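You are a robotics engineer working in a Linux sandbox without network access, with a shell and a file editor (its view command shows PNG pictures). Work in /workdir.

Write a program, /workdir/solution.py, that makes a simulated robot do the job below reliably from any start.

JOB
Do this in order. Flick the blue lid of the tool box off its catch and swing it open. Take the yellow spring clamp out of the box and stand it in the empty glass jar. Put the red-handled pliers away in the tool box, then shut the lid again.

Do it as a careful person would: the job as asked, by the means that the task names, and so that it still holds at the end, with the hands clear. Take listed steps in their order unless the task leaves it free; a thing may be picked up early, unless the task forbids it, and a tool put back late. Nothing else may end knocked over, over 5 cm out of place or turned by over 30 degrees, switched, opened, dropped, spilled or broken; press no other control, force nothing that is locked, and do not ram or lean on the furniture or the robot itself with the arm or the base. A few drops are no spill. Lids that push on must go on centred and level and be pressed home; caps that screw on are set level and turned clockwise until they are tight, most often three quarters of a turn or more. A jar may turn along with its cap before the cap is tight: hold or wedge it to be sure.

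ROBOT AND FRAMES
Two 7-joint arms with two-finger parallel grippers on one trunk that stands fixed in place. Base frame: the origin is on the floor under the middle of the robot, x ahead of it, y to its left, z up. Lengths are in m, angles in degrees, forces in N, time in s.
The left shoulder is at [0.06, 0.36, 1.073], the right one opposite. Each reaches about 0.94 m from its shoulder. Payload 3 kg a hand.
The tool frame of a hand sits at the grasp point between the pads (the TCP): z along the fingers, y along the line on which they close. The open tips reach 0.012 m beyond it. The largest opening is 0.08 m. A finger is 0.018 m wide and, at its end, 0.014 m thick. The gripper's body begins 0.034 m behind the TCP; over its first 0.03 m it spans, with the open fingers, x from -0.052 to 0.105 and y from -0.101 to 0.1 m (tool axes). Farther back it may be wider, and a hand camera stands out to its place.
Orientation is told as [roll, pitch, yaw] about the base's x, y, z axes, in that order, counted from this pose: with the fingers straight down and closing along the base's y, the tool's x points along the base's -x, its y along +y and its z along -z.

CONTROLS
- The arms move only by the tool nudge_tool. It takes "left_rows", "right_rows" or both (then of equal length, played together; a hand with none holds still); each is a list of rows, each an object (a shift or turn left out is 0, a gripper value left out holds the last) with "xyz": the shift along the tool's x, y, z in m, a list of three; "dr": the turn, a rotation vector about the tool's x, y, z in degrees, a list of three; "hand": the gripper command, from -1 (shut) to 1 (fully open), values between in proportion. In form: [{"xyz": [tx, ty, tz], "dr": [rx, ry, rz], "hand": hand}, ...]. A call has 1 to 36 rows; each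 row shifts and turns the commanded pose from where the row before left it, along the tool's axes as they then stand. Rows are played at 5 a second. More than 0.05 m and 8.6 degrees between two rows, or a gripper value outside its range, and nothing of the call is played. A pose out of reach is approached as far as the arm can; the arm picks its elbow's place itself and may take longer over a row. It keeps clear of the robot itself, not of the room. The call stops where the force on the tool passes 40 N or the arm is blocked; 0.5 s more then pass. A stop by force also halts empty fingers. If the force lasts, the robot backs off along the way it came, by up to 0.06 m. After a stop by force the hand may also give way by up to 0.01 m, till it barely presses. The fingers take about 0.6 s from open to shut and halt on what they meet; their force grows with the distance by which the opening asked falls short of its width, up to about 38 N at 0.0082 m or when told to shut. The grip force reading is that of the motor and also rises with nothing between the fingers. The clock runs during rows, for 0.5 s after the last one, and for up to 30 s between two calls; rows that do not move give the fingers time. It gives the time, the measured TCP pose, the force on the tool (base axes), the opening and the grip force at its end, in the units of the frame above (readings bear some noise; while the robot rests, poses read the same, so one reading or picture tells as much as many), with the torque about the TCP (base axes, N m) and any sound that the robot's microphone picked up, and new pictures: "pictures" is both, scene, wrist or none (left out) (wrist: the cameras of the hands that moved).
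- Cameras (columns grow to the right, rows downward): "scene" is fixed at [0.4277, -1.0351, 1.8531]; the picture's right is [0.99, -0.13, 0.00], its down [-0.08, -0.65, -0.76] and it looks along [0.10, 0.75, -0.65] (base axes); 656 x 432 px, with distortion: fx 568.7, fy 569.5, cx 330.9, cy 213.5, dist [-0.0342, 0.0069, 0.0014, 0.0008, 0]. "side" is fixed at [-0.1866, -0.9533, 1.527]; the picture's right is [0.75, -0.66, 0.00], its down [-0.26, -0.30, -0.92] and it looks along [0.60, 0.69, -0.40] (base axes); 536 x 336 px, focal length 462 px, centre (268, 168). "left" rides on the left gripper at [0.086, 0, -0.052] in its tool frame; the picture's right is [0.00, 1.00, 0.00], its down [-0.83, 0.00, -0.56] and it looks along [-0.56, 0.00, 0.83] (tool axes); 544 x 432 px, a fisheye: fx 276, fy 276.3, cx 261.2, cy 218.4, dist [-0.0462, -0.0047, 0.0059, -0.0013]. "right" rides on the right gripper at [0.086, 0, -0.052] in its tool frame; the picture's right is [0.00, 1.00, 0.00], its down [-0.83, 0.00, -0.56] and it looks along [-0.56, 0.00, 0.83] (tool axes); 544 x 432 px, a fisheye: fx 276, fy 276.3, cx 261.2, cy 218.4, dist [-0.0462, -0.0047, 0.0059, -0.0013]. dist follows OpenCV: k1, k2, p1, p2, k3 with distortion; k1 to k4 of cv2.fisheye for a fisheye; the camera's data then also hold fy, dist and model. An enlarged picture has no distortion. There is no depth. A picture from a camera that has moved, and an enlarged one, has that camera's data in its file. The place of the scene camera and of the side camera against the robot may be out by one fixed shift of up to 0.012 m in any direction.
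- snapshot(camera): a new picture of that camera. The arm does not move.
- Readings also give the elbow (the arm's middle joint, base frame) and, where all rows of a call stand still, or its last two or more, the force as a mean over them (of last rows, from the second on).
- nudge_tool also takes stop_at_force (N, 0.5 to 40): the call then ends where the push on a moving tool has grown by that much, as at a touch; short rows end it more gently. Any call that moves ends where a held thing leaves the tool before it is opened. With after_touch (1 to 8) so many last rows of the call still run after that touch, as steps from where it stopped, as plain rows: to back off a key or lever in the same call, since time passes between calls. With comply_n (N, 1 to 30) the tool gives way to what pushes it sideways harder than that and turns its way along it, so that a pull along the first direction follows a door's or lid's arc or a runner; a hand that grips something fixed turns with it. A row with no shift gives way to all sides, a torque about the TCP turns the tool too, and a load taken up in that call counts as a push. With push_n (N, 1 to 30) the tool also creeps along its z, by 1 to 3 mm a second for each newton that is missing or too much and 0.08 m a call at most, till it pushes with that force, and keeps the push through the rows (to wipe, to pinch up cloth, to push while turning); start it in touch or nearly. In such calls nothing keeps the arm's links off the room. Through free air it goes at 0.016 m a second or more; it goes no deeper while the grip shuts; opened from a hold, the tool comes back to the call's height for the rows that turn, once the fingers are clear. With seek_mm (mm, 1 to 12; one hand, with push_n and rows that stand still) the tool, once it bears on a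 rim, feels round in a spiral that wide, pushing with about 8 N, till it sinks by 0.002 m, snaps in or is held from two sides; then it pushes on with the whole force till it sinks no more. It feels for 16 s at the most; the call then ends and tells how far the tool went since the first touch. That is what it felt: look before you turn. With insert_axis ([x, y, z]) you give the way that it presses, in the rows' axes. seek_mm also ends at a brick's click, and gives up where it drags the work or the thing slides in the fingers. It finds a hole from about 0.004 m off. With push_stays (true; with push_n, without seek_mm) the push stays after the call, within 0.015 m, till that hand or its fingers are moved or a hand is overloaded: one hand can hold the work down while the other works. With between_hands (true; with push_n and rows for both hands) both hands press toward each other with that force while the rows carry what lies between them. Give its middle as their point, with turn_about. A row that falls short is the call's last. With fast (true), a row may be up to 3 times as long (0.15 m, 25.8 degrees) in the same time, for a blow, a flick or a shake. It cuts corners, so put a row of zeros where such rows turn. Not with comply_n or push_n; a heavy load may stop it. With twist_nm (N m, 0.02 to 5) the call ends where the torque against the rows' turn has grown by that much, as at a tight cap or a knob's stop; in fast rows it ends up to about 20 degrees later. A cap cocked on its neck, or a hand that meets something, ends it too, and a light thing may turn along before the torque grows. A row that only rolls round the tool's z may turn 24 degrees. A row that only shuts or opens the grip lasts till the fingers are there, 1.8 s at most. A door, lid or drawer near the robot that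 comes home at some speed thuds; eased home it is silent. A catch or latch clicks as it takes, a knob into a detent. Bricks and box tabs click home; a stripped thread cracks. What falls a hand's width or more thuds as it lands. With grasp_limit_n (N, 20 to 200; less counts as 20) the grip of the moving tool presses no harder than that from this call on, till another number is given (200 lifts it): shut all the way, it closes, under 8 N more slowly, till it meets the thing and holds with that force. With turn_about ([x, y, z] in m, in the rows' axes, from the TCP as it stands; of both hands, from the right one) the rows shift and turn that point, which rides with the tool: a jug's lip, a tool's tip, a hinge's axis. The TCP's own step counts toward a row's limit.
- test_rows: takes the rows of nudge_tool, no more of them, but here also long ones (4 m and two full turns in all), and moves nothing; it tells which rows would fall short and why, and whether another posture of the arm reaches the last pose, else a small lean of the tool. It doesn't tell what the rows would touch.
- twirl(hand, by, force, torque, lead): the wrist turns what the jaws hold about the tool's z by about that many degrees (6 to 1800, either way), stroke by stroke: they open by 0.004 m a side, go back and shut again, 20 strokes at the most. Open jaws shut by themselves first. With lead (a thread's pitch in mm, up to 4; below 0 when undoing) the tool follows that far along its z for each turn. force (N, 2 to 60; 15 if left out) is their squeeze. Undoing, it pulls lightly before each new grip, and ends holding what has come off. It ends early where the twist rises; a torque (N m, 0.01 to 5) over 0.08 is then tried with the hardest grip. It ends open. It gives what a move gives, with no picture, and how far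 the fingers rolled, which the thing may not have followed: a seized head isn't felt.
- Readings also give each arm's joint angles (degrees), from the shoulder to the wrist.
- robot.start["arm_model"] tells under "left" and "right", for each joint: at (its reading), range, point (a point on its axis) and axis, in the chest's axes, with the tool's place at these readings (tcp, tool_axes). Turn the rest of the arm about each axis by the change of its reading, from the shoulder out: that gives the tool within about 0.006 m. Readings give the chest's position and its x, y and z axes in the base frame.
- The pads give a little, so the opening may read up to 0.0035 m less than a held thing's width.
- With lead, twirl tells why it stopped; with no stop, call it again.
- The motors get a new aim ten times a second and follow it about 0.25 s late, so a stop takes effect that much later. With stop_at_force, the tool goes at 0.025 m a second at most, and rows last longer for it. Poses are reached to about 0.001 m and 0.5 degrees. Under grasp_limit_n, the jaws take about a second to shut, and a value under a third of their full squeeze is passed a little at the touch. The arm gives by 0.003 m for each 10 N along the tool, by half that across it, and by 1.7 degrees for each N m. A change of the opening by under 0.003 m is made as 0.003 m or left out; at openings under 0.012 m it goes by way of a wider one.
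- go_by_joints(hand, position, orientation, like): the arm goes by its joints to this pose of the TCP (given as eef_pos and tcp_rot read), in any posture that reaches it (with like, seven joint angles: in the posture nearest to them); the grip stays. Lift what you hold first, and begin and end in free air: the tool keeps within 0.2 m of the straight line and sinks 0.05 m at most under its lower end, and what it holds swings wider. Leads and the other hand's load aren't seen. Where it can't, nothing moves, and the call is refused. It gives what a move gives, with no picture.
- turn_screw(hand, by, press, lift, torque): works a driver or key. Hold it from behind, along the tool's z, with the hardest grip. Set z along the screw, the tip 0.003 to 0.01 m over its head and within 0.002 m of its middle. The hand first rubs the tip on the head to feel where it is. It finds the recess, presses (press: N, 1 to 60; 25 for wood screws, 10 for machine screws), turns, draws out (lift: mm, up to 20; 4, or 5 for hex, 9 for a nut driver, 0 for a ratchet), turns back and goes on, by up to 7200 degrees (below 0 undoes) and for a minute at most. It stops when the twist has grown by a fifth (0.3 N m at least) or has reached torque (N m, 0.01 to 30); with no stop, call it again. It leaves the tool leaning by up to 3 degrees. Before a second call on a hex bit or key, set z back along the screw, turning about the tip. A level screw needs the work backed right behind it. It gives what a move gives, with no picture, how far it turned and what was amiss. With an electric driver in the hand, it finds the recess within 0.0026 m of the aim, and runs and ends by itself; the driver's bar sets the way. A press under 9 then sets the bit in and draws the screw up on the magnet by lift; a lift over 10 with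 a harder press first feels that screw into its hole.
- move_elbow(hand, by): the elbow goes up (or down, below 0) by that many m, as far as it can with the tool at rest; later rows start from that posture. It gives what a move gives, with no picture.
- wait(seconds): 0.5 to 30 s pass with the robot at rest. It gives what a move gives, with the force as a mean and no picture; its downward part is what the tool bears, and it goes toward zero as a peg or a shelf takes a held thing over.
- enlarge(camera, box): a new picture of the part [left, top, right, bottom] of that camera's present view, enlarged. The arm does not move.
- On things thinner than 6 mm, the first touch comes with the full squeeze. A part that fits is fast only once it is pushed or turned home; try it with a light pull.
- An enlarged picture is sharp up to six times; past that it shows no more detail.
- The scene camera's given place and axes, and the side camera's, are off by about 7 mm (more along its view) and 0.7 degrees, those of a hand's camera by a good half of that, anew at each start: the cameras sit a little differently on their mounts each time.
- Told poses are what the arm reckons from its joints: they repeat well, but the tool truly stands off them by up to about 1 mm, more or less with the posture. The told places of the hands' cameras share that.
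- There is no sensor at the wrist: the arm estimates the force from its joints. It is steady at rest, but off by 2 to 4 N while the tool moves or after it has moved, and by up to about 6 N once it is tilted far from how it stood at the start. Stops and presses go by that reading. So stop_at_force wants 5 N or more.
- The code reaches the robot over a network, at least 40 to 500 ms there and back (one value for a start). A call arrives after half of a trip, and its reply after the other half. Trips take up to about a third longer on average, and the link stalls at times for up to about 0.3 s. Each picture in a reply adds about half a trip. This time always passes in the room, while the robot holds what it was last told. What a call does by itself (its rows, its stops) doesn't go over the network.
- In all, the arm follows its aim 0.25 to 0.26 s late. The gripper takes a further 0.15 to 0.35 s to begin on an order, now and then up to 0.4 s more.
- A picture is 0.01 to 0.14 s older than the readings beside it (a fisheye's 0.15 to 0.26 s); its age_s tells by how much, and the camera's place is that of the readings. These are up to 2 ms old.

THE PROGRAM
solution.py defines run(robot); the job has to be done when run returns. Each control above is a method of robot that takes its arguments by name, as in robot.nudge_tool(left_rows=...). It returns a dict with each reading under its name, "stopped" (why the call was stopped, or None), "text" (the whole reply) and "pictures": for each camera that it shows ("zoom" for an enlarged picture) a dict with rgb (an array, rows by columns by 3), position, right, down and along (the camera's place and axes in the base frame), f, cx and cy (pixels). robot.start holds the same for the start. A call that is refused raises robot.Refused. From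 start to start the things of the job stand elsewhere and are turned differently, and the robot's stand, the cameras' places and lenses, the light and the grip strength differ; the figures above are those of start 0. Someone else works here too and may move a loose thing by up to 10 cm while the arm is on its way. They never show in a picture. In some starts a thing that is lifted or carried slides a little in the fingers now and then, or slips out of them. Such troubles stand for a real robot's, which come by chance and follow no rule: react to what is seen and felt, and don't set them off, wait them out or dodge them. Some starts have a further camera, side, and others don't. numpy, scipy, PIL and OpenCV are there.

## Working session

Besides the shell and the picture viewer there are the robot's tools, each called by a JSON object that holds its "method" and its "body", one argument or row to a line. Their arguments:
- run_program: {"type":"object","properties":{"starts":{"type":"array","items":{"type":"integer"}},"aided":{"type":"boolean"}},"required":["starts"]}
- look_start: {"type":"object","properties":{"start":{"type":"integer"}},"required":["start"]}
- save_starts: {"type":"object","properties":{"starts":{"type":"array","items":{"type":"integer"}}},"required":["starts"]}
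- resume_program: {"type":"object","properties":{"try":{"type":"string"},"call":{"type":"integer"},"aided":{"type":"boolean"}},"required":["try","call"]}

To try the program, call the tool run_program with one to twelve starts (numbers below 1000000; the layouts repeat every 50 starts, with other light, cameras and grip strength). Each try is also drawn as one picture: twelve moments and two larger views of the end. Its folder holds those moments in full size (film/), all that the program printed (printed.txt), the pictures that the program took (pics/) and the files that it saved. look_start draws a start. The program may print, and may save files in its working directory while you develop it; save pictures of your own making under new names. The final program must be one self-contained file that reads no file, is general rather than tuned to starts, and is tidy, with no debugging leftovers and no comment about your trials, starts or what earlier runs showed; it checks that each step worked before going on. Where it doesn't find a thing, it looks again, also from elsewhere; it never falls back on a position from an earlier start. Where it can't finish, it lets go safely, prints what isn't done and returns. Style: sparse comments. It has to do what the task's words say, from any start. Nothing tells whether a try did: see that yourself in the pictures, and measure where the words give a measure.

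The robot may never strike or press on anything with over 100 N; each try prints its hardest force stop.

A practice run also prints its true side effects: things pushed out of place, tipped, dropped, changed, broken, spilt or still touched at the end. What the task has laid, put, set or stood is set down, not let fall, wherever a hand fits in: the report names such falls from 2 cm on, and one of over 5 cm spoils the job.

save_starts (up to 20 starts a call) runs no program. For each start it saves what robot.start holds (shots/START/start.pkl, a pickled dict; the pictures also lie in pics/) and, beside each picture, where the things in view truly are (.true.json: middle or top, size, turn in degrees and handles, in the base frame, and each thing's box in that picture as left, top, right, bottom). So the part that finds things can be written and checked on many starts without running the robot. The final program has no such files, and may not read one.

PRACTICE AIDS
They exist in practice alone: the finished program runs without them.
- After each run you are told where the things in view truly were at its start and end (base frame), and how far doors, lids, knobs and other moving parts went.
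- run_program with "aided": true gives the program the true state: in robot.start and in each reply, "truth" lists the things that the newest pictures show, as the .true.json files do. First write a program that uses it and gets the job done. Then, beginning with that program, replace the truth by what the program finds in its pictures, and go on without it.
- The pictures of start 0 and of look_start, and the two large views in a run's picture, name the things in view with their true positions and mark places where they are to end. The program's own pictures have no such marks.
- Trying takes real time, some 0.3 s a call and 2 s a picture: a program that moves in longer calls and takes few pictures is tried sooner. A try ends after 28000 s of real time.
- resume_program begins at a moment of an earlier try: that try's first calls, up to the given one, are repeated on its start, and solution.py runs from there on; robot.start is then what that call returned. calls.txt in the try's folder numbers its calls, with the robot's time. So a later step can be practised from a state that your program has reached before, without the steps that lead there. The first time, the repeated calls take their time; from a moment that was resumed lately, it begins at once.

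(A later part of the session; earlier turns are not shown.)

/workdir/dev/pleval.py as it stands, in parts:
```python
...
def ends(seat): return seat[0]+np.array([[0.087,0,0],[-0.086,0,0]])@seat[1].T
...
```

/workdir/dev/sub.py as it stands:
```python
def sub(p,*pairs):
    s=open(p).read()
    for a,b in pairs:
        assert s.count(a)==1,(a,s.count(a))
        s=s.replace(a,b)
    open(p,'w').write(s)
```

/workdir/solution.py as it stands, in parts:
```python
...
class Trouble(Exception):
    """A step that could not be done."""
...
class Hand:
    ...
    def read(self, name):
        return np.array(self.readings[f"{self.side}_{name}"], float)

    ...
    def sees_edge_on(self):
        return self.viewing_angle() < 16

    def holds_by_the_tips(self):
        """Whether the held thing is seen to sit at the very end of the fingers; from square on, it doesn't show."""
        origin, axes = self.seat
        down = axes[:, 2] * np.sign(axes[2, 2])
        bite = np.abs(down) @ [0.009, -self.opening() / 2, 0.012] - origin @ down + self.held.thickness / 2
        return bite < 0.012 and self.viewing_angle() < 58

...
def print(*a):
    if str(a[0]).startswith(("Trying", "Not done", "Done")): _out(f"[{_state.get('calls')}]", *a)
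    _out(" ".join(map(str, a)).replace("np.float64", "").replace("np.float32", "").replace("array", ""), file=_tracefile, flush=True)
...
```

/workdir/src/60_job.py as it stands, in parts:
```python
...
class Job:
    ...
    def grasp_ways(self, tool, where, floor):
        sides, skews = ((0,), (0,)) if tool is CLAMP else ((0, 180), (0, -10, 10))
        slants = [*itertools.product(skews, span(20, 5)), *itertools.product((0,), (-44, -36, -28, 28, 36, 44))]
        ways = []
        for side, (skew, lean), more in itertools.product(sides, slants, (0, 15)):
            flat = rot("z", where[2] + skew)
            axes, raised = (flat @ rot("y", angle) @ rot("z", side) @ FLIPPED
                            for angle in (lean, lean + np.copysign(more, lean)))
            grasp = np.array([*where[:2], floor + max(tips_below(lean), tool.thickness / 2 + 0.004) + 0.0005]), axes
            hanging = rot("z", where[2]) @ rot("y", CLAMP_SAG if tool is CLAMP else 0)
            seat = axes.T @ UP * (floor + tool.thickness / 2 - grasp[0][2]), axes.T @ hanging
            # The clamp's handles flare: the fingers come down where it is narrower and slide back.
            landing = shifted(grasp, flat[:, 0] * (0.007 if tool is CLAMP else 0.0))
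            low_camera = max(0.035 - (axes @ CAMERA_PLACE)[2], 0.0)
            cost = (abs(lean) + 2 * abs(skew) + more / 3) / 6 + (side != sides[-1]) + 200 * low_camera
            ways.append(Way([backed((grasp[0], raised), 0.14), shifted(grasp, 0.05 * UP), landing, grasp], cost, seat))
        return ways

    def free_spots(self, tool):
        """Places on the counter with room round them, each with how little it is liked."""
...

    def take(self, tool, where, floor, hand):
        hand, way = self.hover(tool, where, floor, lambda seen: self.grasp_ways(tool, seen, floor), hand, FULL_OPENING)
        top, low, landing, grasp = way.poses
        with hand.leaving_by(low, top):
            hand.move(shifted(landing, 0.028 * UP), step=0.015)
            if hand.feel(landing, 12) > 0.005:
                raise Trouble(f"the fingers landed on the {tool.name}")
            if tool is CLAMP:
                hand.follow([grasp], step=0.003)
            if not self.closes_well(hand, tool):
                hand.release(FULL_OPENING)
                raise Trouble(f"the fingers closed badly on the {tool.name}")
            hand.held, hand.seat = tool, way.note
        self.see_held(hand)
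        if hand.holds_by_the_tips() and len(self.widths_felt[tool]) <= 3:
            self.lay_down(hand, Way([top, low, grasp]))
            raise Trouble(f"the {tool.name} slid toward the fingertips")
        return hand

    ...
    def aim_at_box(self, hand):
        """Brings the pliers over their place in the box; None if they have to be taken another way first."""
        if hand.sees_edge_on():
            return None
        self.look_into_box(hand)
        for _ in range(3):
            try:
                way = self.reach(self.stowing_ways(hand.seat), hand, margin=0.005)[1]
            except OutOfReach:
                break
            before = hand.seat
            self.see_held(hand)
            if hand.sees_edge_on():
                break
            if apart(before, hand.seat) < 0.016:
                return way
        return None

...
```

```bash
cd /workdir && python - <<'E'
import sys; sys.path.insert(0,'dev')
from sub import sub
sub('src/60_job.py',
('''    def take(self, tool, where, floor, hand):
''','''    def needs_new_grip(self, hand):
        return hand.holds_by_the_tips() and len(self.widths_felt[hand.held]) <= 3

    def take(self, tool, where, floor, hand):
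'''),
('''        if hand.holds_by_the_tips() and len(self.widths_felt[tool]) <= 3:
''','''        if self.needs_new_grip(hand):
'''),
('''            if hand.sees_edge_on():
                break
''','''            if hand.sees_edge_on() or self.needs_new_grip(hand):
                break
'''),
('''        return ways

    def hover(''','''        if not ways:
            raise Trouble(f"there is no better place to push the {tool.name} to")
        return ways

    def hover('''))
E
cp -r src /tmp/src_v9; dev/build.sh final; awk 'length>120' solution.py; python -m pyflakes solution.py 2>&1 | head; grep -n "truth\|open(\|pickle\|import os" solution.py; grep -n "#" solution.py; python - <<'E'
import ast,re
src=open('/workdir/solution.py').read(); t=ast.parse(src)
names=[n.name for n in ast.walk(t) if isinstance(n,(ast.FunctionDef,ast.ClassDef))]
for n in t.body:
    if isinstance(n,ast.Assign):
        names+=[x.id for tg in n.targets for x in ast.walk(tg) if isinstance(x,ast.Name)]
print('unused:',[n for n in names if len(re.findall(r'\b'+n+r'\b',src))<2])
E
```

```text
1636 solution.py
python3.13: No module named pyflakes
29:# ---------------------------------------------------------------- geometry
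109:# ---------------------------------------------------------------- pictures
244:# ---------------------------------------------------------------- hand cameras
276:# ---------------------------------------------------------------- the box
277:# Its frame: x from the catch to the hinge, origin on the floor under its middle.
348:# ---------------------------------------------------------------- the jar
385:# ---------------------------------------------------------------- the pliers and the clamp
386:# Their frames: x toward the jaws, origin where the fingers take them.
567:# ---------------------------------------------------------------- arms
742:            # A springy thing that gives in the fingers can be reported as lost.
802:# ---------------------------------------------------------------- keeping clear
803:# Blocks are x from, x to, y from, y to, z from, z to. The furniture is told from the box's place.
973:# ---------------------------------------------------------------- the job
980:# The hand's pitch with the lid shut and with it open, and how little each pair is liked.
982:# Lifted by its handles, the clamp sags to about this angle.
984:# Set down at such a slant, a tool swivels flat between the pads.
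986:# Places along the counter to look down from; 0 is over the box.
1020:    # -- moving about
1047:    # -- looking
1170:    # -- the lid
1314:    # -- taking and leaving things
1327:            # The clamp's handles flare: the fingers come down where it is narrower and slide back.
1458:    # -- the clamp
1521:        # Its handles are wider than the mouth: squeezed, and then taken higher, they let it down till it bears.
1547:    # -- the pliers
1598:    # -- ending
unused: ['run']
```

```bash
cd /workdir && cat dev/fakeall.sh && timeout 570 dev/fakeall.sh | tail -8
```

```text
export OMP_NUM_THREADS=1 OPENBLAS_NUM_THREADS=1; cd /workdir
python dev/fake.py $(seq 1 2 49) > /tmp/a.txt 2>&1 &  python dev/fake.py $(seq 0 2 49) > /tmp/b.txt 2>&1; wait; cat /tmp/a.txt /tmp/b.txt | cut -c1-220timeout: failed to run command ‘dev/fakeall.sh’: Permission denied
```

{"method": "run_program", "body": {
  "starts": [5000,5001,5002,5003,5004,5005,5006,5007,5008,5009,5010,5011]
}}

```text
start 5000: the program ran to its end; ended at 197 s after 96 calls; force stops 0; side effects: none; picture: runs/053_start5000/film.png
truly, at the start (base frame, m): tool box lid middle [0.679, 0.0, 0.987], turned to -0.0 degrees (shut 0.0, open 105.0); preserving jar middle [0.61, -0.373, 0.876], turned -143.0 degrees; pliers middle [0.56, 0.346, 0.828], turned 86.0 degrees; cheese safe right door middle [0.439, 0.57, 1.3], turned to 0.0 degrees (shut 0.0, open 95.0)
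truly, at the end (base frame, m): tool box lid middle [0.679, 0.0, 0.987], turned to -0.0 degrees (shut 0.0, open 105.0); spring clamp middle [0.621, -0.392, 0.904], turned -54.0 degrees; preserving jar middle [0.611, -0.373, 0.876], turned -144.0 degrees; pliers middle [0.686, -0.009, 0.832], turned 42.0 degrees; tool box top [0.68, 0.0, 0.824], turned -89.0 degrees; cheese safe right door middle [0.439, 0.57, 1.3], turned to 0.0 degrees (shut 0.0, open 95.0); cheese safe left door middle [0.141, 0.57, 1.3], turned to 0.0 degrees (shut 0.0, open 95.0)
truly, parts that move: tool box lid turns from 0 (shut) to 105 (open) degrees: -0 at the start, -0 to 105 on the way, -0 at the end; cheese safe right door turns from 0 (shut) to 95 (open) degrees: 0 at the start, 0 to 0 on the way, 0 at the end; jam table spoon drawer slides from 0 (shut) to 352 (open) mm: 0 at the start, 0 to 0 on the way, 0 at the end; left hot plate heat dial turns from 210 (shut) to 0 (open) degrees: 210 at the start, 210 to 210 on the way, 210 at the end; jam table lid drawer slides from 0 (shut) to 352 (open) mm: 0 at the start, 0 to 0 on the way, 0 at the end; raisins tin lid turns from 0 (shut) to 105 (open) degrees: -0 at the start, -0 to -0 on the way, -0 at the end; vanilla tin lid turns from 0 (shut) to 105 (open) degrees: -0 at the start, -0 to -0 on the way, -0 at the end; poppy tin lid turns from 0 (shut) to 105 (open) degrees: -0 at the start, -0 to -0 on the way, -0 at the end
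Done.

start 5001: the program ran to its end; ended at 204 s after 103 calls; force stops 0; side effects: none; picture: runs/053_start5001/film.png
truly, at the start (base frame, m): tool box lid middle [0.679, 0.05, 0.987], turned to -0.0 degrees (shut 0.0, open 105.0); preserving jar middle [0.55, -0.363, 0.876], turned 92.0 degrees; pliers middle [0.589, 0.416, 0.828], turned -60.0 degrees; cheese safe right door middle [0.439, 0.62, 1.3], turned to 0.0 degrees (shut 0.0, open 95.0)
truly, at the end (base frame, m): tool box lid middle [0.686, 0.05, 0.987], turned to -0.0 degrees (shut 0.0, open 105.0); spring clamp middle [0.568, -0.382, 0.904], turned -37.0 degrees; preserving jar middle [0.553, -0.367, 0.876], turned 90.0 degrees; pliers middle [0.69, 0.042, 0.832], turned 41.0 degrees; tool box top [0.687, 0.05, 0.824], turned -90.0 degrees; cheese safe right door middle [0.439, 0.62, 1.3], turned to 0.0 degrees (shut 0.0, open 95.0); cheese safe left door middle [0.141, 0.62, 1.3], turned to 0.0 degrees (shut 0.0, open 95.0)
truly, parts that move: tool box lid turns from 0 (shut) to 105 (open) degrees: -0 at the start, -0 to 105 on the way, -0 at the end; cheese safe right door turns from 0 (shut) to 95 (open) degrees: 0 at the start, 0 to 0 on the way, 0 at the end; cheese safe left door turns from 0 (shut) to 95 (open) degrees: 0 at the start, 0 to 0 on the way, 0 at the end; jam table spoon drawer slides from 0 (shut) to 352 (open) mm: 0 at the start, 0 to 0 on the way, 0 at the end; left hot plate heat dial turns from 210 (shut) to 0 (open) degrees: 210 at the start, 210 to 210 on the way, 210 at the end; jam table lid drawer slides from 0 (shut) to 352 (open) mm: 0 at the start, 0 to 0 on the way, 0 at the end; raisins tin lid turns from 0 (shut) to 105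 (open) degrees: -0 at the start, -0 to -0 on the way, -0 at the end; vanilla tin lid turns from 0 (shut) to 105 (open) degrees: -0 at the start, -0 to -0 on the way, -0 at the end
Done.

start 5002: the program ran to its end; ended at 254 s after 111 calls; force stops 0; side effects: none; picture: runs/053_start5002/film.png
truly, at the start (base frame, m): tool box lid middle [0.679, 0.0, 0.987], turned to -0.0 degrees (shut 0.0, open 105.0); preserving jar middle [0.652, -0.477, 0.876], turned 179.0 degrees; pliers middle [0.611, 0.283, 0.828], turned 169.0 degrees; cheese safe right door middle [0.439, 0.57, 1.3], turned to 0.0 degrees (shut 0.0, open 95.0)
truly, at the end (base frame, m): tool box lid middle [0.68, -0.001, 0.987], turned to -0.0 degrees (shut 0.0, open 105.0); spring clamp middle [0.664, -0.494, 0.905], turned -37.0 degrees; preserving jar middle [0.652, -0.477, 0.876], turned 179.0 degrees; pliers middle [0.677, 0.007, 0.832], turned -129.0 degrees; tool box top [0.681, -0.001, 0.824], turned -90.0 degrees; cheese safe right door middle [0.439, 0.57, 1.3], turned to 0.0 degrees (shut 0.0, open 95.0); cheese safe left door middle [0.141, 0.57, 1.3], turned to 0.0 degrees (shut 0.0, open 95.0)
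truly, parts that move: tool box lid turns from 0 (shut) to 105 (open) degrees: -0 at the start, -0 to 104.8 on the way, -0 at the end; cheese safe right door turns from 0 (shut) to 95 (open) degrees: 0 at the start, 0 to 0 on the way, 0 at the end; slow cooker heat dial turns from 210 (shut) to 0 (open) degrees: 210 at the start, 210 to 210 on the way, 210 at the end; jam table spoon drawer slides from 0 (shut) to 352 (open) mm: 0 at the start, 0 to 0 on the way, 0 at the end; left hot plate heat dial turns from 210 (shut) to 0 (open) degrees: 210 at the start, 210 to 210 on the way, 210 at the end; jam table lid drawer slides from 0 (shut) to 352 (open) mm: 0 at the start, 0 to 0 on the way, 0 at the end; raisins tin lid turns from 0 (shut) to 105 (open) degrees: -0 at the start, -0 to -0 on the way, -0 at the end; vanilla tin lid turns from 0 (shut) to 105 (open) degrees: -0 at the start, -0 to -0 on the way, -0 at the end
Done.

start 5003: the program ran to its end; ended at 228 s after 108 calls; force stops 0; side effects: none; picture: runs/053_start5003/film.png
truly, at the start (base frame, m): tool box lid middle [0.729, 0.0, 0.987], turned to -0.0 degrees (shut 0.0, open 105.0); preserving jar middle [0.68, -0.39, 0.876], turned -93.0 degrees; pliers middle [0.677, 0.483, 0.828], turned -141.0 degrees; cheese safe right door middle [0.489, 0.57, 1.3], turned to 0.0 degrees (shut 0.0, open 95.0); cheese safe left door middle [0.191, 0.57, 1.3], turned to 0.0 degrees (shut 0.0, open 95.0)
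truly, at the end (base frame, m): tool box lid middle [0.728, 0.001, 0.987], turned to -0.0 degrees (shut 0.0, open 105.0); spring clamp middle [0.692, -0.411, 0.904], turned -62.0 degrees; preserving jar middle [0.682, -0.392, 0.876], turned -96.0 degrees; pliers middle [0.733, -0.006, 0.832], turned 34.0 degrees; tool box top [0.729, 0.001, 0.824], turned -91.0 degrees; cheese safe right door middle [0.489, 0.57, 1.3], turned to 0.0 degrees (shut 0.0, open 95.0); cheese safe left door middle [0.191, 0.57, 1.3], turned to 0.0 degrees (shut 0.0, open 95.0)
truly, parts that move: tool box lid turns from 0 (shut) to 105 (open) degrees: -0 at the start, -0 to 105 on the way, -0 at the end; cheese safe right door turns from 0 (shut) to 95 (open) degrees: 0 at the start, 0 to 0 on the way, 0 at the end; cheese safe left door turns from 0 (shut) to 95 (open) degrees: 0 at the start, 0 to 0 on the way, 0 at the end; jam table spoon drawer slides from 0 (shut) to 352 (open) mm: 0 at the start, 0 to 0 on the way, 0 at the end; left hot plate heat dial turns from 210 (shut) to 0 (open) degrees: 210 at the start, 210 to 210 on the way, 210 at the end; jam table lid drawer slides from 0 (shut) to 352 (open) mm: 0 at the start, 0 to 0 on the way, 0 at the end; raisins tin lid turns from 0 (shut) to 105 (open) degrees: -0 at the start, -0 to -0 on the way, -0 at the end; vanilla tin lid turns from 0 (shut) to 105 (open) degrees: -0 at the start, -0 to -0 on the way, -0 at the end
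Done.

start 5004: the program ran to its end; ended at 192 s after 103 calls; force stops 0; side effects: none; picture: runs/053_start5004/film.png
truly, at the start (base frame, m): tool box lid middle [0.679, 0.05, 0.987], turned to -0.0 degrees (shut 0.0, open 105.0); preserving jar middle [0.61, -0.459, 0.876], turned 110.0 degrees; pliers middle [0.588, 0.486, 0.828], turned -171.0 degrees; cheese safe right door middle [0.439, 0.62, 1.3], turned to 0.0 degrees (shut 0.0, open 95.0)
truly, at the end (base frame, m): tool box lid middle [0.676, 0.052, 0.987], turned to -0.0 degrees (shut 0.0, open 105.0); spring clamp middle [0.616, -0.48, 0.904], turned -92.0 degrees; preserving jar middle [0.605, -0.462, 0.876], turned 108.0 degrees; pliers middle [0.682, 0.055, 0.832], turned 132.0 degrees; tool box top [0.677, 0.052, 0.824], turned -89.0 degrees; cheese safe right door middle [0.439, 0.62, 1.3], turned to 0.0 degrees (shut 0.0, open 95.0); cheese safe left door middle [0.141, 0.62, 1.3], turned to 0.0 degrees (shut 0.0, open 95.0)
truly, parts that move: tool box lid turns from 0 (shut) to 105 (open) degrees: -0 at the start, -0 to 105 on the way, -0 at the end; cheese safe right door turns from 0 (shut) to 95 (open) degrees: 0 at the start, 0 to 0 on the way, 0 at the end; cheese safe left door turns from 0 (shut) to 95 (open) degrees: 0 at the start, 0 to 0 on the way, 0 at the end; jam table spoon drawer slides from 0 (shut) to 352 (open) mm: 0 at the start, 0 to 0 on the way, 0 at the end; left hot plate heat dial turns from 210 (shut) to 0 (open) degrees: 210 at the start, 210 to 210 on the way, 210 at the end; jam table lid drawer slides from 0 (shut) to 352 (open) mm: 0 at the start, 0 to 0 on the way, 0 at the end; raisins tin lid turns from 0 (shut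) to 105 (open) degrees: -0 at the start, -0 to -0 on the way, -0 at the end; vanilla tin lid turns from 0 (shut) to 105 (open) degrees: -0 at the start, -0 to -0 on the way, -0 at the end
Done.

start 5005: the program ran to its end; ended at 235 s after 106 calls; force stops 0; side effects: none; picture: runs/053_start5005/film.png
truly, at the start (base frame, m): tool box lid middle [0.629, 0.0, 0.987], turned to -0.0 degrees (shut 0.0, open 105.0); preserving jar middle [0.504, -0.366, 0.876], turned 27.0 degrees; pliers middle [0.541, 0.461, 0.828], turned 50.0 degrees; cheese safe right door middle [0.389, 0.57, 1.3], turned to 0.0 degrees (shut 0.0, open 95.0)
truly, at the end (base frame, m): tool box lid middle [0.63, -0.001, 0.987], turned to -0.0 degrees (shut 0.0, open 105.0); spring clamp middle [0.521, -0.378, 0.904], turned -38.0 degrees; preserving jar middle [0.504, -0.366, 0.876], turned 27.0 degrees; pliers middle [0.656, -0.006, 0.832], turned 42.0 degrees; tool box top [0.631, -0.001, 0.824], turned -90.0 degrees; cheese safe right door middle [0.389, 0.57, 1.3], turned to 0.0 degrees (shut 0.0, open 95.0); wheel of hard cheese middle [0.21, 0.69, 1.096], turned -180.0 degrees; 500 g brass weight middle [0.73, 0.452, 0.847], turned -90.0 degrees; 200 g brass weight middle [0.73, 0.514, 0.84], turned -90.0 degrees
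truly, parts that move: tool box lid turns from 0 (shut) to 105 (open) degrees: -0 at the start, -0 to 105 on the way, -0 at the end; cheese safe right door turns from 0 (shut) to 95 (open) degrees: 0 at the start, 0 to 0 on the way, 0 at the end; jam table spoon drawer slides from 0 (shut) to 352 (open) mm: 0 at the start, 0 to 0 on the way, 0 at the end; left hot plate heat dial turns from 210 (shut) to 0 (open) degrees: 210 at the start, 210 to 210 on the way, 210 at the end; jam table lid drawer slides from 0 (shut) to 352 (open) mm: 0 at the start, 0 to 0 on the way, 0 at the end; raisins tin lid turns from 0 (shut) to 105 (open) degrees: -0 at the start, -0 to -0 on the way, -0 at the end; vanilla tin lid turns from 0 (shut) to 105 (open) degrees: -0 at the start, -0 to -0 on the way, -0 at the end; poppy tin lid turns from 0 (shut) to 105 (open) degrees: -0 at the start, -0 to -0 on the way, -0 at the end
Done.

start 5006: the program ran to its end; ended at 204 s after 108 calls; force stops 0; side effects: none; picture: runs/053_start5006/film.png
truly, at the start (base frame, m): tool box lid middle [0.629, 0.0, 0.987], turned to -0.0 degrees (shut 0.0, open 105.0); preserving jar middle [0.589, -0.378, 0.876], turned -124.0 degrees; pliers middle [0.612, 0.408, 0.828], turned -72.0 degrees; cheese safe right door middle [0.389, 0.57, 1.3], turned to 0.0 degrees (shut 0.0, open 95.0)
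truly, at the end (base frame, m): tool box lid middle [0.631, 0.0, 0.987], turned to -0.0 degrees (shut 0.0, open 105.0); spring clamp middle [0.601, -0.394, 0.903], turned -50.0 degrees; preserving jar middle [0.587, -0.378, 0.876], turned -126.0 degrees; pliers middle [0.631, -0.01, 0.832], turned 42.0 degrees; tool box top [0.632, 0.0, 0.824], turned -90.0 degrees; cheese safe right door middle [0.389, 0.57, 1.3], turned to 0.0 degrees (shut 0.0, open 95.0)
truly, parts that move: tool box lid turns from 0 (shut) to 105 (open) degrees: -0 at the start, -0 to 105 on the way, -0 at the end; cheese safe right door turns from 0 (shut) to 95 (open) degrees: 0 at the start, 0 to 0 on the way, 0 at the end; left hot plate heat dial turns from 210 (shut) to 0 (open) degrees: 210 at the start, 210 to 210 on the way, 210 at the end; raisins tin lid turns from 0 (shut) to 105 (open) degrees: -0 at the start, -0 to -0 on the way, -0 at the end; vanilla tin lid turns from 0 (shut) to 105 (open) degrees: -0 at the start, -0 to -0 on the way, -0 at the end; poppy tin lid turns from 0 (shut) to 105 (open) degrees: -0 at the start, -0 to -0 on the way, -0 at the end; cinnamon tin lid turns from 0 (shut) to 105 (open) degrees: -0 at the start, -0 to -0 on the way, -0 at the end; cheese safe left door turns from 0 (shut) to 95 (open) degrees: 0 at the start, 0 to 0 on the way, 0 at the end
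Done.

start 5007: the program ran to its end; ended at 199 s after 100 calls; force stops 0; side effects: none; picture: runs/053_start5007/film.png
truly, at the start (base frame, m): tool box lid middle [0.679, 0.0, 0.987], turned to -0.0 degrees (shut 0.0, open 105.0); preserving jar middle [0.587, -0.512, 0.876], turned -56.0 degrees; pliers middle [0.653, 0.313, 0.828], turned 49.0 degrees; cheese safe right door middle [0.439, 0.57, 1.3], turned to 0.0 degrees (shut 0.0, open 95.0)
truly, at the end (base frame, m): tool box lid middle [0.678, 0.0, 0.987], turned to -0.0 degrees (shut 0.0, open 105.0); spring clamp middle [0.596, -0.528, 0.904], turned -53.0 degrees; preserving jar middle [0.586, -0.51, 0.876], turned -54.0 degrees; pliers middle [0.684, -0.01, 0.832], turned 42.0 degrees; tool box top [0.679, 0.0, 0.824], turned -90.0 degrees; cheese safe right door middle [0.439, 0.57, 1.3], turned to 0.0 degrees (shut 0.0, open 95.0); cheese safe left door middle [0.141, 0.57, 1.3], turned to 0.0 degrees (shut 0.0, open 95.0); wheel of hard cheese middle [0.26, 0.69, 1.096], turned -180.0 degrees
truly, parts that move: tool box lid turns from 0 (shut) to 105 (open) degrees: -0 at the start, -0 to 105 on the way, -0 at the end; cheese safe right door turns from 0 (shut) to 95 (open) degrees: 0 at the start, 0 to 0 on the way, 0 at the end; slow cooker heat dial turns from 210 (shut) to 0 (open) degrees: 210 at the start, 210 to 210 on the way, 210 at the end; left hot plate heat dial turns from 210 (shut) to 0 (open) degrees: 210 at the start, 210 to 210 on the way, 210 at the end; raisins tin lid turns from 0 (shut) to 105 (open) degrees: -0 at the start, -0 to -0 on the way, -0 at the end; vanilla tin lid turns from 0 (shut) to 105 (open) degrees: -0 at the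 start, -0 to -0 on the way, -0 at the end; poppy tin lid turns from 0 (shut) to 105 (open) degrees: -0 at the start, -0 to -0 on the way, -0 at the end; right hot plate heat dial turns from 210 (shut) to 0 (open) degrees: 210 at the start, 210 to 210 on the way, 210 at the end
Done.

start 5008: the program ran to its end; ended at 231 s after 122 calls; force stops 0; side effects: none; picture: runs/053_start5008/film.png
truly, at the start (base frame, m): tool box lid middle [0.629, 0.0, 0.987], turned to -0.0 degrees (shut 0.0, open 105.0); preserving jar middle [0.538, -0.312, 0.876], turned 31.0 degrees; pliers middle [0.523, 0.486, 0.828], turned 121.0 degrees; cheese safe right door middle [0.389, 0.57, 1.3], turned to 0.0 degrees (shut 0.0, open 95.0)
truly, at the end (base frame, m): tool box lid middle [0.629, 0.0, 0.987], turned to -0.0 degrees (shut 0.0, open 105.0); spring clamp middle [0.553, -0.326, 0.905], turned -55.0 degrees; preserving jar middle [0.534, -0.316, 0.876], turned 28.0 degrees; pliers middle [0.641, -0.002, 0.832], turned 42.0 degrees; tool box top [0.63, 0.0, 0.824], turned -90.0 degrees; cheese safe right door middle [0.389, 0.57, 1.3], turned to 0.0 degrees (shut 0.0, open 95.0); cheese safe left door middle [0.091, 0.57, 1.3], turned to 0.0 degrees (shut 0.0, open 95.0); wheel of hard cheese middle [0.21, 0.69, 1.096], turned 180.0 degrees
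truly, parts that move: tool box lid turns from 0 (shut) to 105 (open) degrees: -0 at the start, -0 to 105 on the way, -0 at the end; cheese safe right door turns from 0 (shut) to 95 (open) degrees: 0 at the start, 0 to 0 on the way, 0 at the end; jam table spoon drawer slides from 0 (shut) to 352 (open) mm: 0 at the start, 0 to 0 on the way, 0 at the end; left hot plate heat dial turns from 210 (shut) to 0 (open) degrees: 210 at the start, 210 to 210 on the way, 210 at the end; jam table lid drawer slides from 0 (shut) to 352 (open) mm: 0 at the start, 0 to 0 on the way, 0 at the end; raisins tin lid turns from 0 (shut) to 105 (open) degrees: -0 at the start, -0 to -0 on the way, -0 at the end; vanilla tin lid turns from 0 (shut) to 105 (open) degrees: -0 at the start, -0 to -0 on the way, -0 at the end; poppy tin lid turns from 0 (shut) to 105 (open) degrees: -0 at the start, -0 to -0 on the way, -0 at the end
Trying to put the pliers in the box: the fingers closed badly on the pliers.
Done.

start 5009: the program ran to its end; ended at 224 s after 123 calls; force stops 0; side effects: none; picture: runs/053_start5009/film.png
truly, at the start (base frame, m): tool box lid middle [0.679, 0.0, 0.987], turned to -0.0 degrees (shut 0.0, open 105.0); preserving jar middle [0.553, -0.3, 0.876], turned -25.0 degrees; pliers middle [0.601, 0.373, 0.828], turned 102.0 degrees; cheese safe right door middle [0.439, 0.57, 1.3], turned to 0.0 degrees (shut 0.0, open 95.0)
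truly, at the end (base frame, m): tool box lid middle [0.678, -0.002, 0.987], turned to -0.0 degrees (shut 0.0, open 105.0); spring clamp middle [0.563, -0.318, 0.905], turned -79.0 degrees; preserving jar middle [0.548, -0.303, 0.876], turned -25.0 degrees; pliers middle [0.688, -0.009, 0.832], turned 42.0 degrees; cheese safe right door middle [0.439, 0.57, 1.3], turned to 0.0 degrees (shut 0.0, open 95.0)
truly, parts that move: tool box lid turns from 0 (shut) to 105 (open) degrees: -0 at the start, -0 to 104.4 on the way, -0 at the end; cheese safe right door turns from 0 (shut) to 95 (open) degrees: 0 at the start, 0 to 0 on the way, 0 at the end; cheese safe left door turns from 0 (shut) to 95 (open) degrees: 0 at the start, 0 to 0 on the way, 0 at the end; slow cooker heat dial turns from 210 (shut) to 0 (open) degrees: 210 at the start, 210 to 210 on the way, 210 at the end; jam table spoon drawer slides from 0 (shut) to 352 (open) mm: 0 at the start, 0 to 0 on the way, 0 at the end; left hot plate heat dial turns from 210 (shut) to 0 (open) degrees: 210 at the start, 210 to 210 on the way, 210 at the end; jam table lid drawer slides from 0 (shut) to 352 (open) mm: 0 at the start, 0 to 0 on the way, 0 at the end; poppy tin lid turns from 0 (shut) to 105 (open) degrees: -0 at the start, -0 to -0 on the way, -0 at the end
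Trying to put the pliers in the box: the pliers slipped out of the fingers.
Done.

start 5010: the program ran to its end; ended at 254 s after 118 calls; force stops 0; side effects: none; picture: runs/053_start5010/film.png
truly, at the start (base frame, m): tool box lid middle [0.629, 0.0, 0.987], turned to -0.0 degrees (shut 0.0, open 105.0); preserving jar middle [0.512, -0.416, 0.876], turned -97.0 degrees; pliers middle [0.606, 0.286, 0.828], turned 20.0 degrees; cheese safe right door middle [0.389, 0.57, 1.3], turned to 0.0 degrees (shut 0.0, open 95.0)
truly, at the end (base frame, m): tool box lid middle [0.629, 0.001, 0.987], turned to -0.0 degrees (shut 0.0, open 105.0); spring clamp middle [0.528, -0.431, 0.904], turned -36.0 degrees; preserving jar middle [0.512, -0.416, 0.876], turned -97.0 degrees; pliers middle [0.617, -0.001, 0.832], turned -49.0 degrees; cheese safe right door middle [0.389, 0.57, 1.3], turned to 0.0 degrees (shut 0.0, open 95.0)
truly, parts that move: tool box lid turns from 0 (shut) to 105 (open) degrees: -0 at the start, -0 to 105 on the way, -0 at the end; cheese safe right door turns from 0 (shut) to 95 (open) degrees: 0 at the start, 0 to 0 on the way, 0 at the end; jam table spoon drawer slides from 0 (shut) to 352 (open) mm: 0 at the start, 0 to 0 on the way, 0 at the end; left hot plate heat dial turns from 210 (shut) to 0 (open) degrees: 210 at the start, 210 to 210 on the way, 210 at the end; jam table lid drawer slides from 0 (shut) to 352 (open) mm: 0 at the start, 0 to 0 on the way, 0 at the end; raisins tin lid turns from 0 (shut) to 105 (open) degrees: -0 at the start, -0 to -0 on the way, -0 at the end; vanilla tin lid turns from 0 (shut) to 105 (open) degrees: -0 at the start, -0 to -0 on the way, -0 at the end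; poppy tin lid turns from 0 (shut) to 105 (open) degrees: -0 at the start, -0 to -0 on the way, -0 at the end
Trying to put the pliers in the box: the fingers closed badly on the pliers.
Trying to put the pliers in the box: the pliers slipped out of the fingers.
Done.

start 5011: the program ran to its end; ended at 182 s after 98 calls; force stops 0; side effects: none; picture: runs/053_start5011/film.png
truly, at the start (base frame, m): tool box lid middle [0.679, 0.0, 0.987], turned to -0.0 degrees (shut 0.0, open 105.0); preserving jar middle [0.56, -0.515, 0.876], turned -161.0 degrees; pliers middle [0.553, 0.396, 0.828], turned -94.0 degrees; cheese safe right door middle [0.439, 0.57, 1.3], turned to 0.0 degrees (shut 0.0, open 95.0)
truly, at the end (base frame, m): tool box lid middle [0.68, -0.002, 0.987], turned to -0.0 degrees (shut 0.0, open 105.0); spring clamp middle [0.563, -0.537, 0.905], turned -69.0 degrees; preserving jar middle [0.56, -0.516, 0.876], turned -161.0 degrees; pliers middle [0.682, -0.009, 0.832], turned -34.0 degrees; cheese safe right door middle [0.439, 0.57, 1.3], turned to 0.0 degrees (shut 0.0, open 95.0); cheese safe left door middle [0.141, 0.57, 1.3], turned to 0.0 degrees (shut 0.0, open 95.0)
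truly, parts that move: tool box lid turns from 0 (shut) to 105 (open) degrees: -0 at the start, -0 to 105 on the way, -0 at the end; cheese safe right door turns from 0 (shut) to 95 (open) degrees: 0 at the start, 0 to 0 on the way, 0 at the end; cheese safe left door turns from 0 (shut) to 95 (open) degrees: 0 at the start, 0 to 0 on the way, 0 at the end; jam table spoon drawer slides from 0 (shut) to 352 (open) mm: 0 at the start, 0 to 0 on the way, 0 at the end; left hot plate heat dial turns from 210 (shut) to 0 (open) degrees: 210 at the start, 210 to 210 on the way, 210 at the end; raisins tin lid turns from 0 (shut) to 105 (open) degrees: -0 at the start, -0 to -0 on the way, -0 at the end; vanilla tin lid turns from 0 (shut) to 105 (open) degrees: -0 at the start, -0 to -0 on the way, -0 at the end; poppy tin lid turns from 0 (shut) to 105 (open) degrees: -0 at the start, -0 to -0 on the way, -0 at the end
Done.
```

```bash
cd /workdir && cat > dev/ends.py <<'E'
import sys,glob,cv2,numpy as np
ims=[]
for d in sorted(sum([glob.glob(f'/workdir/runs/{p}*') for p in sys.argv[1:]],[])):
    im=cv2.imread(d+'/film.png')[400:600,960:1280].copy()
    im=cv2.resize(im,None,fx=1.25,fy=1.25,interpolation=cv2.INTER_CUBIC)
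    cv2.putText(im,d.split('start')[-1],(300,20),0,0.7,(0,255,255),2); ims.append(im)
ims+=[np.zeros_like(ims[0])]*(-len(ims)%4)
cv2.imwrite('/workdir/pics/ends.png',np.vstack([np.hstack(ims[i:i+4]) for i in range(0,len(ims),4)]))
E
python dev/ends.py 053; for s in 5009 5010; do echo $s; grep -n -B2 -A1 "left the tool" runs/053_start$s/calls.txt | cut -c1-230; done; head -5 runs/053_start5009/calls.txt | cut -c1-200
```

```text
5009
5010
1 0.7 s snapshot
2 0.9 s snapshot
3 1.1 s snapshot
4 5.2 s nudge_tool
5 12.2 s nudge_tool
```

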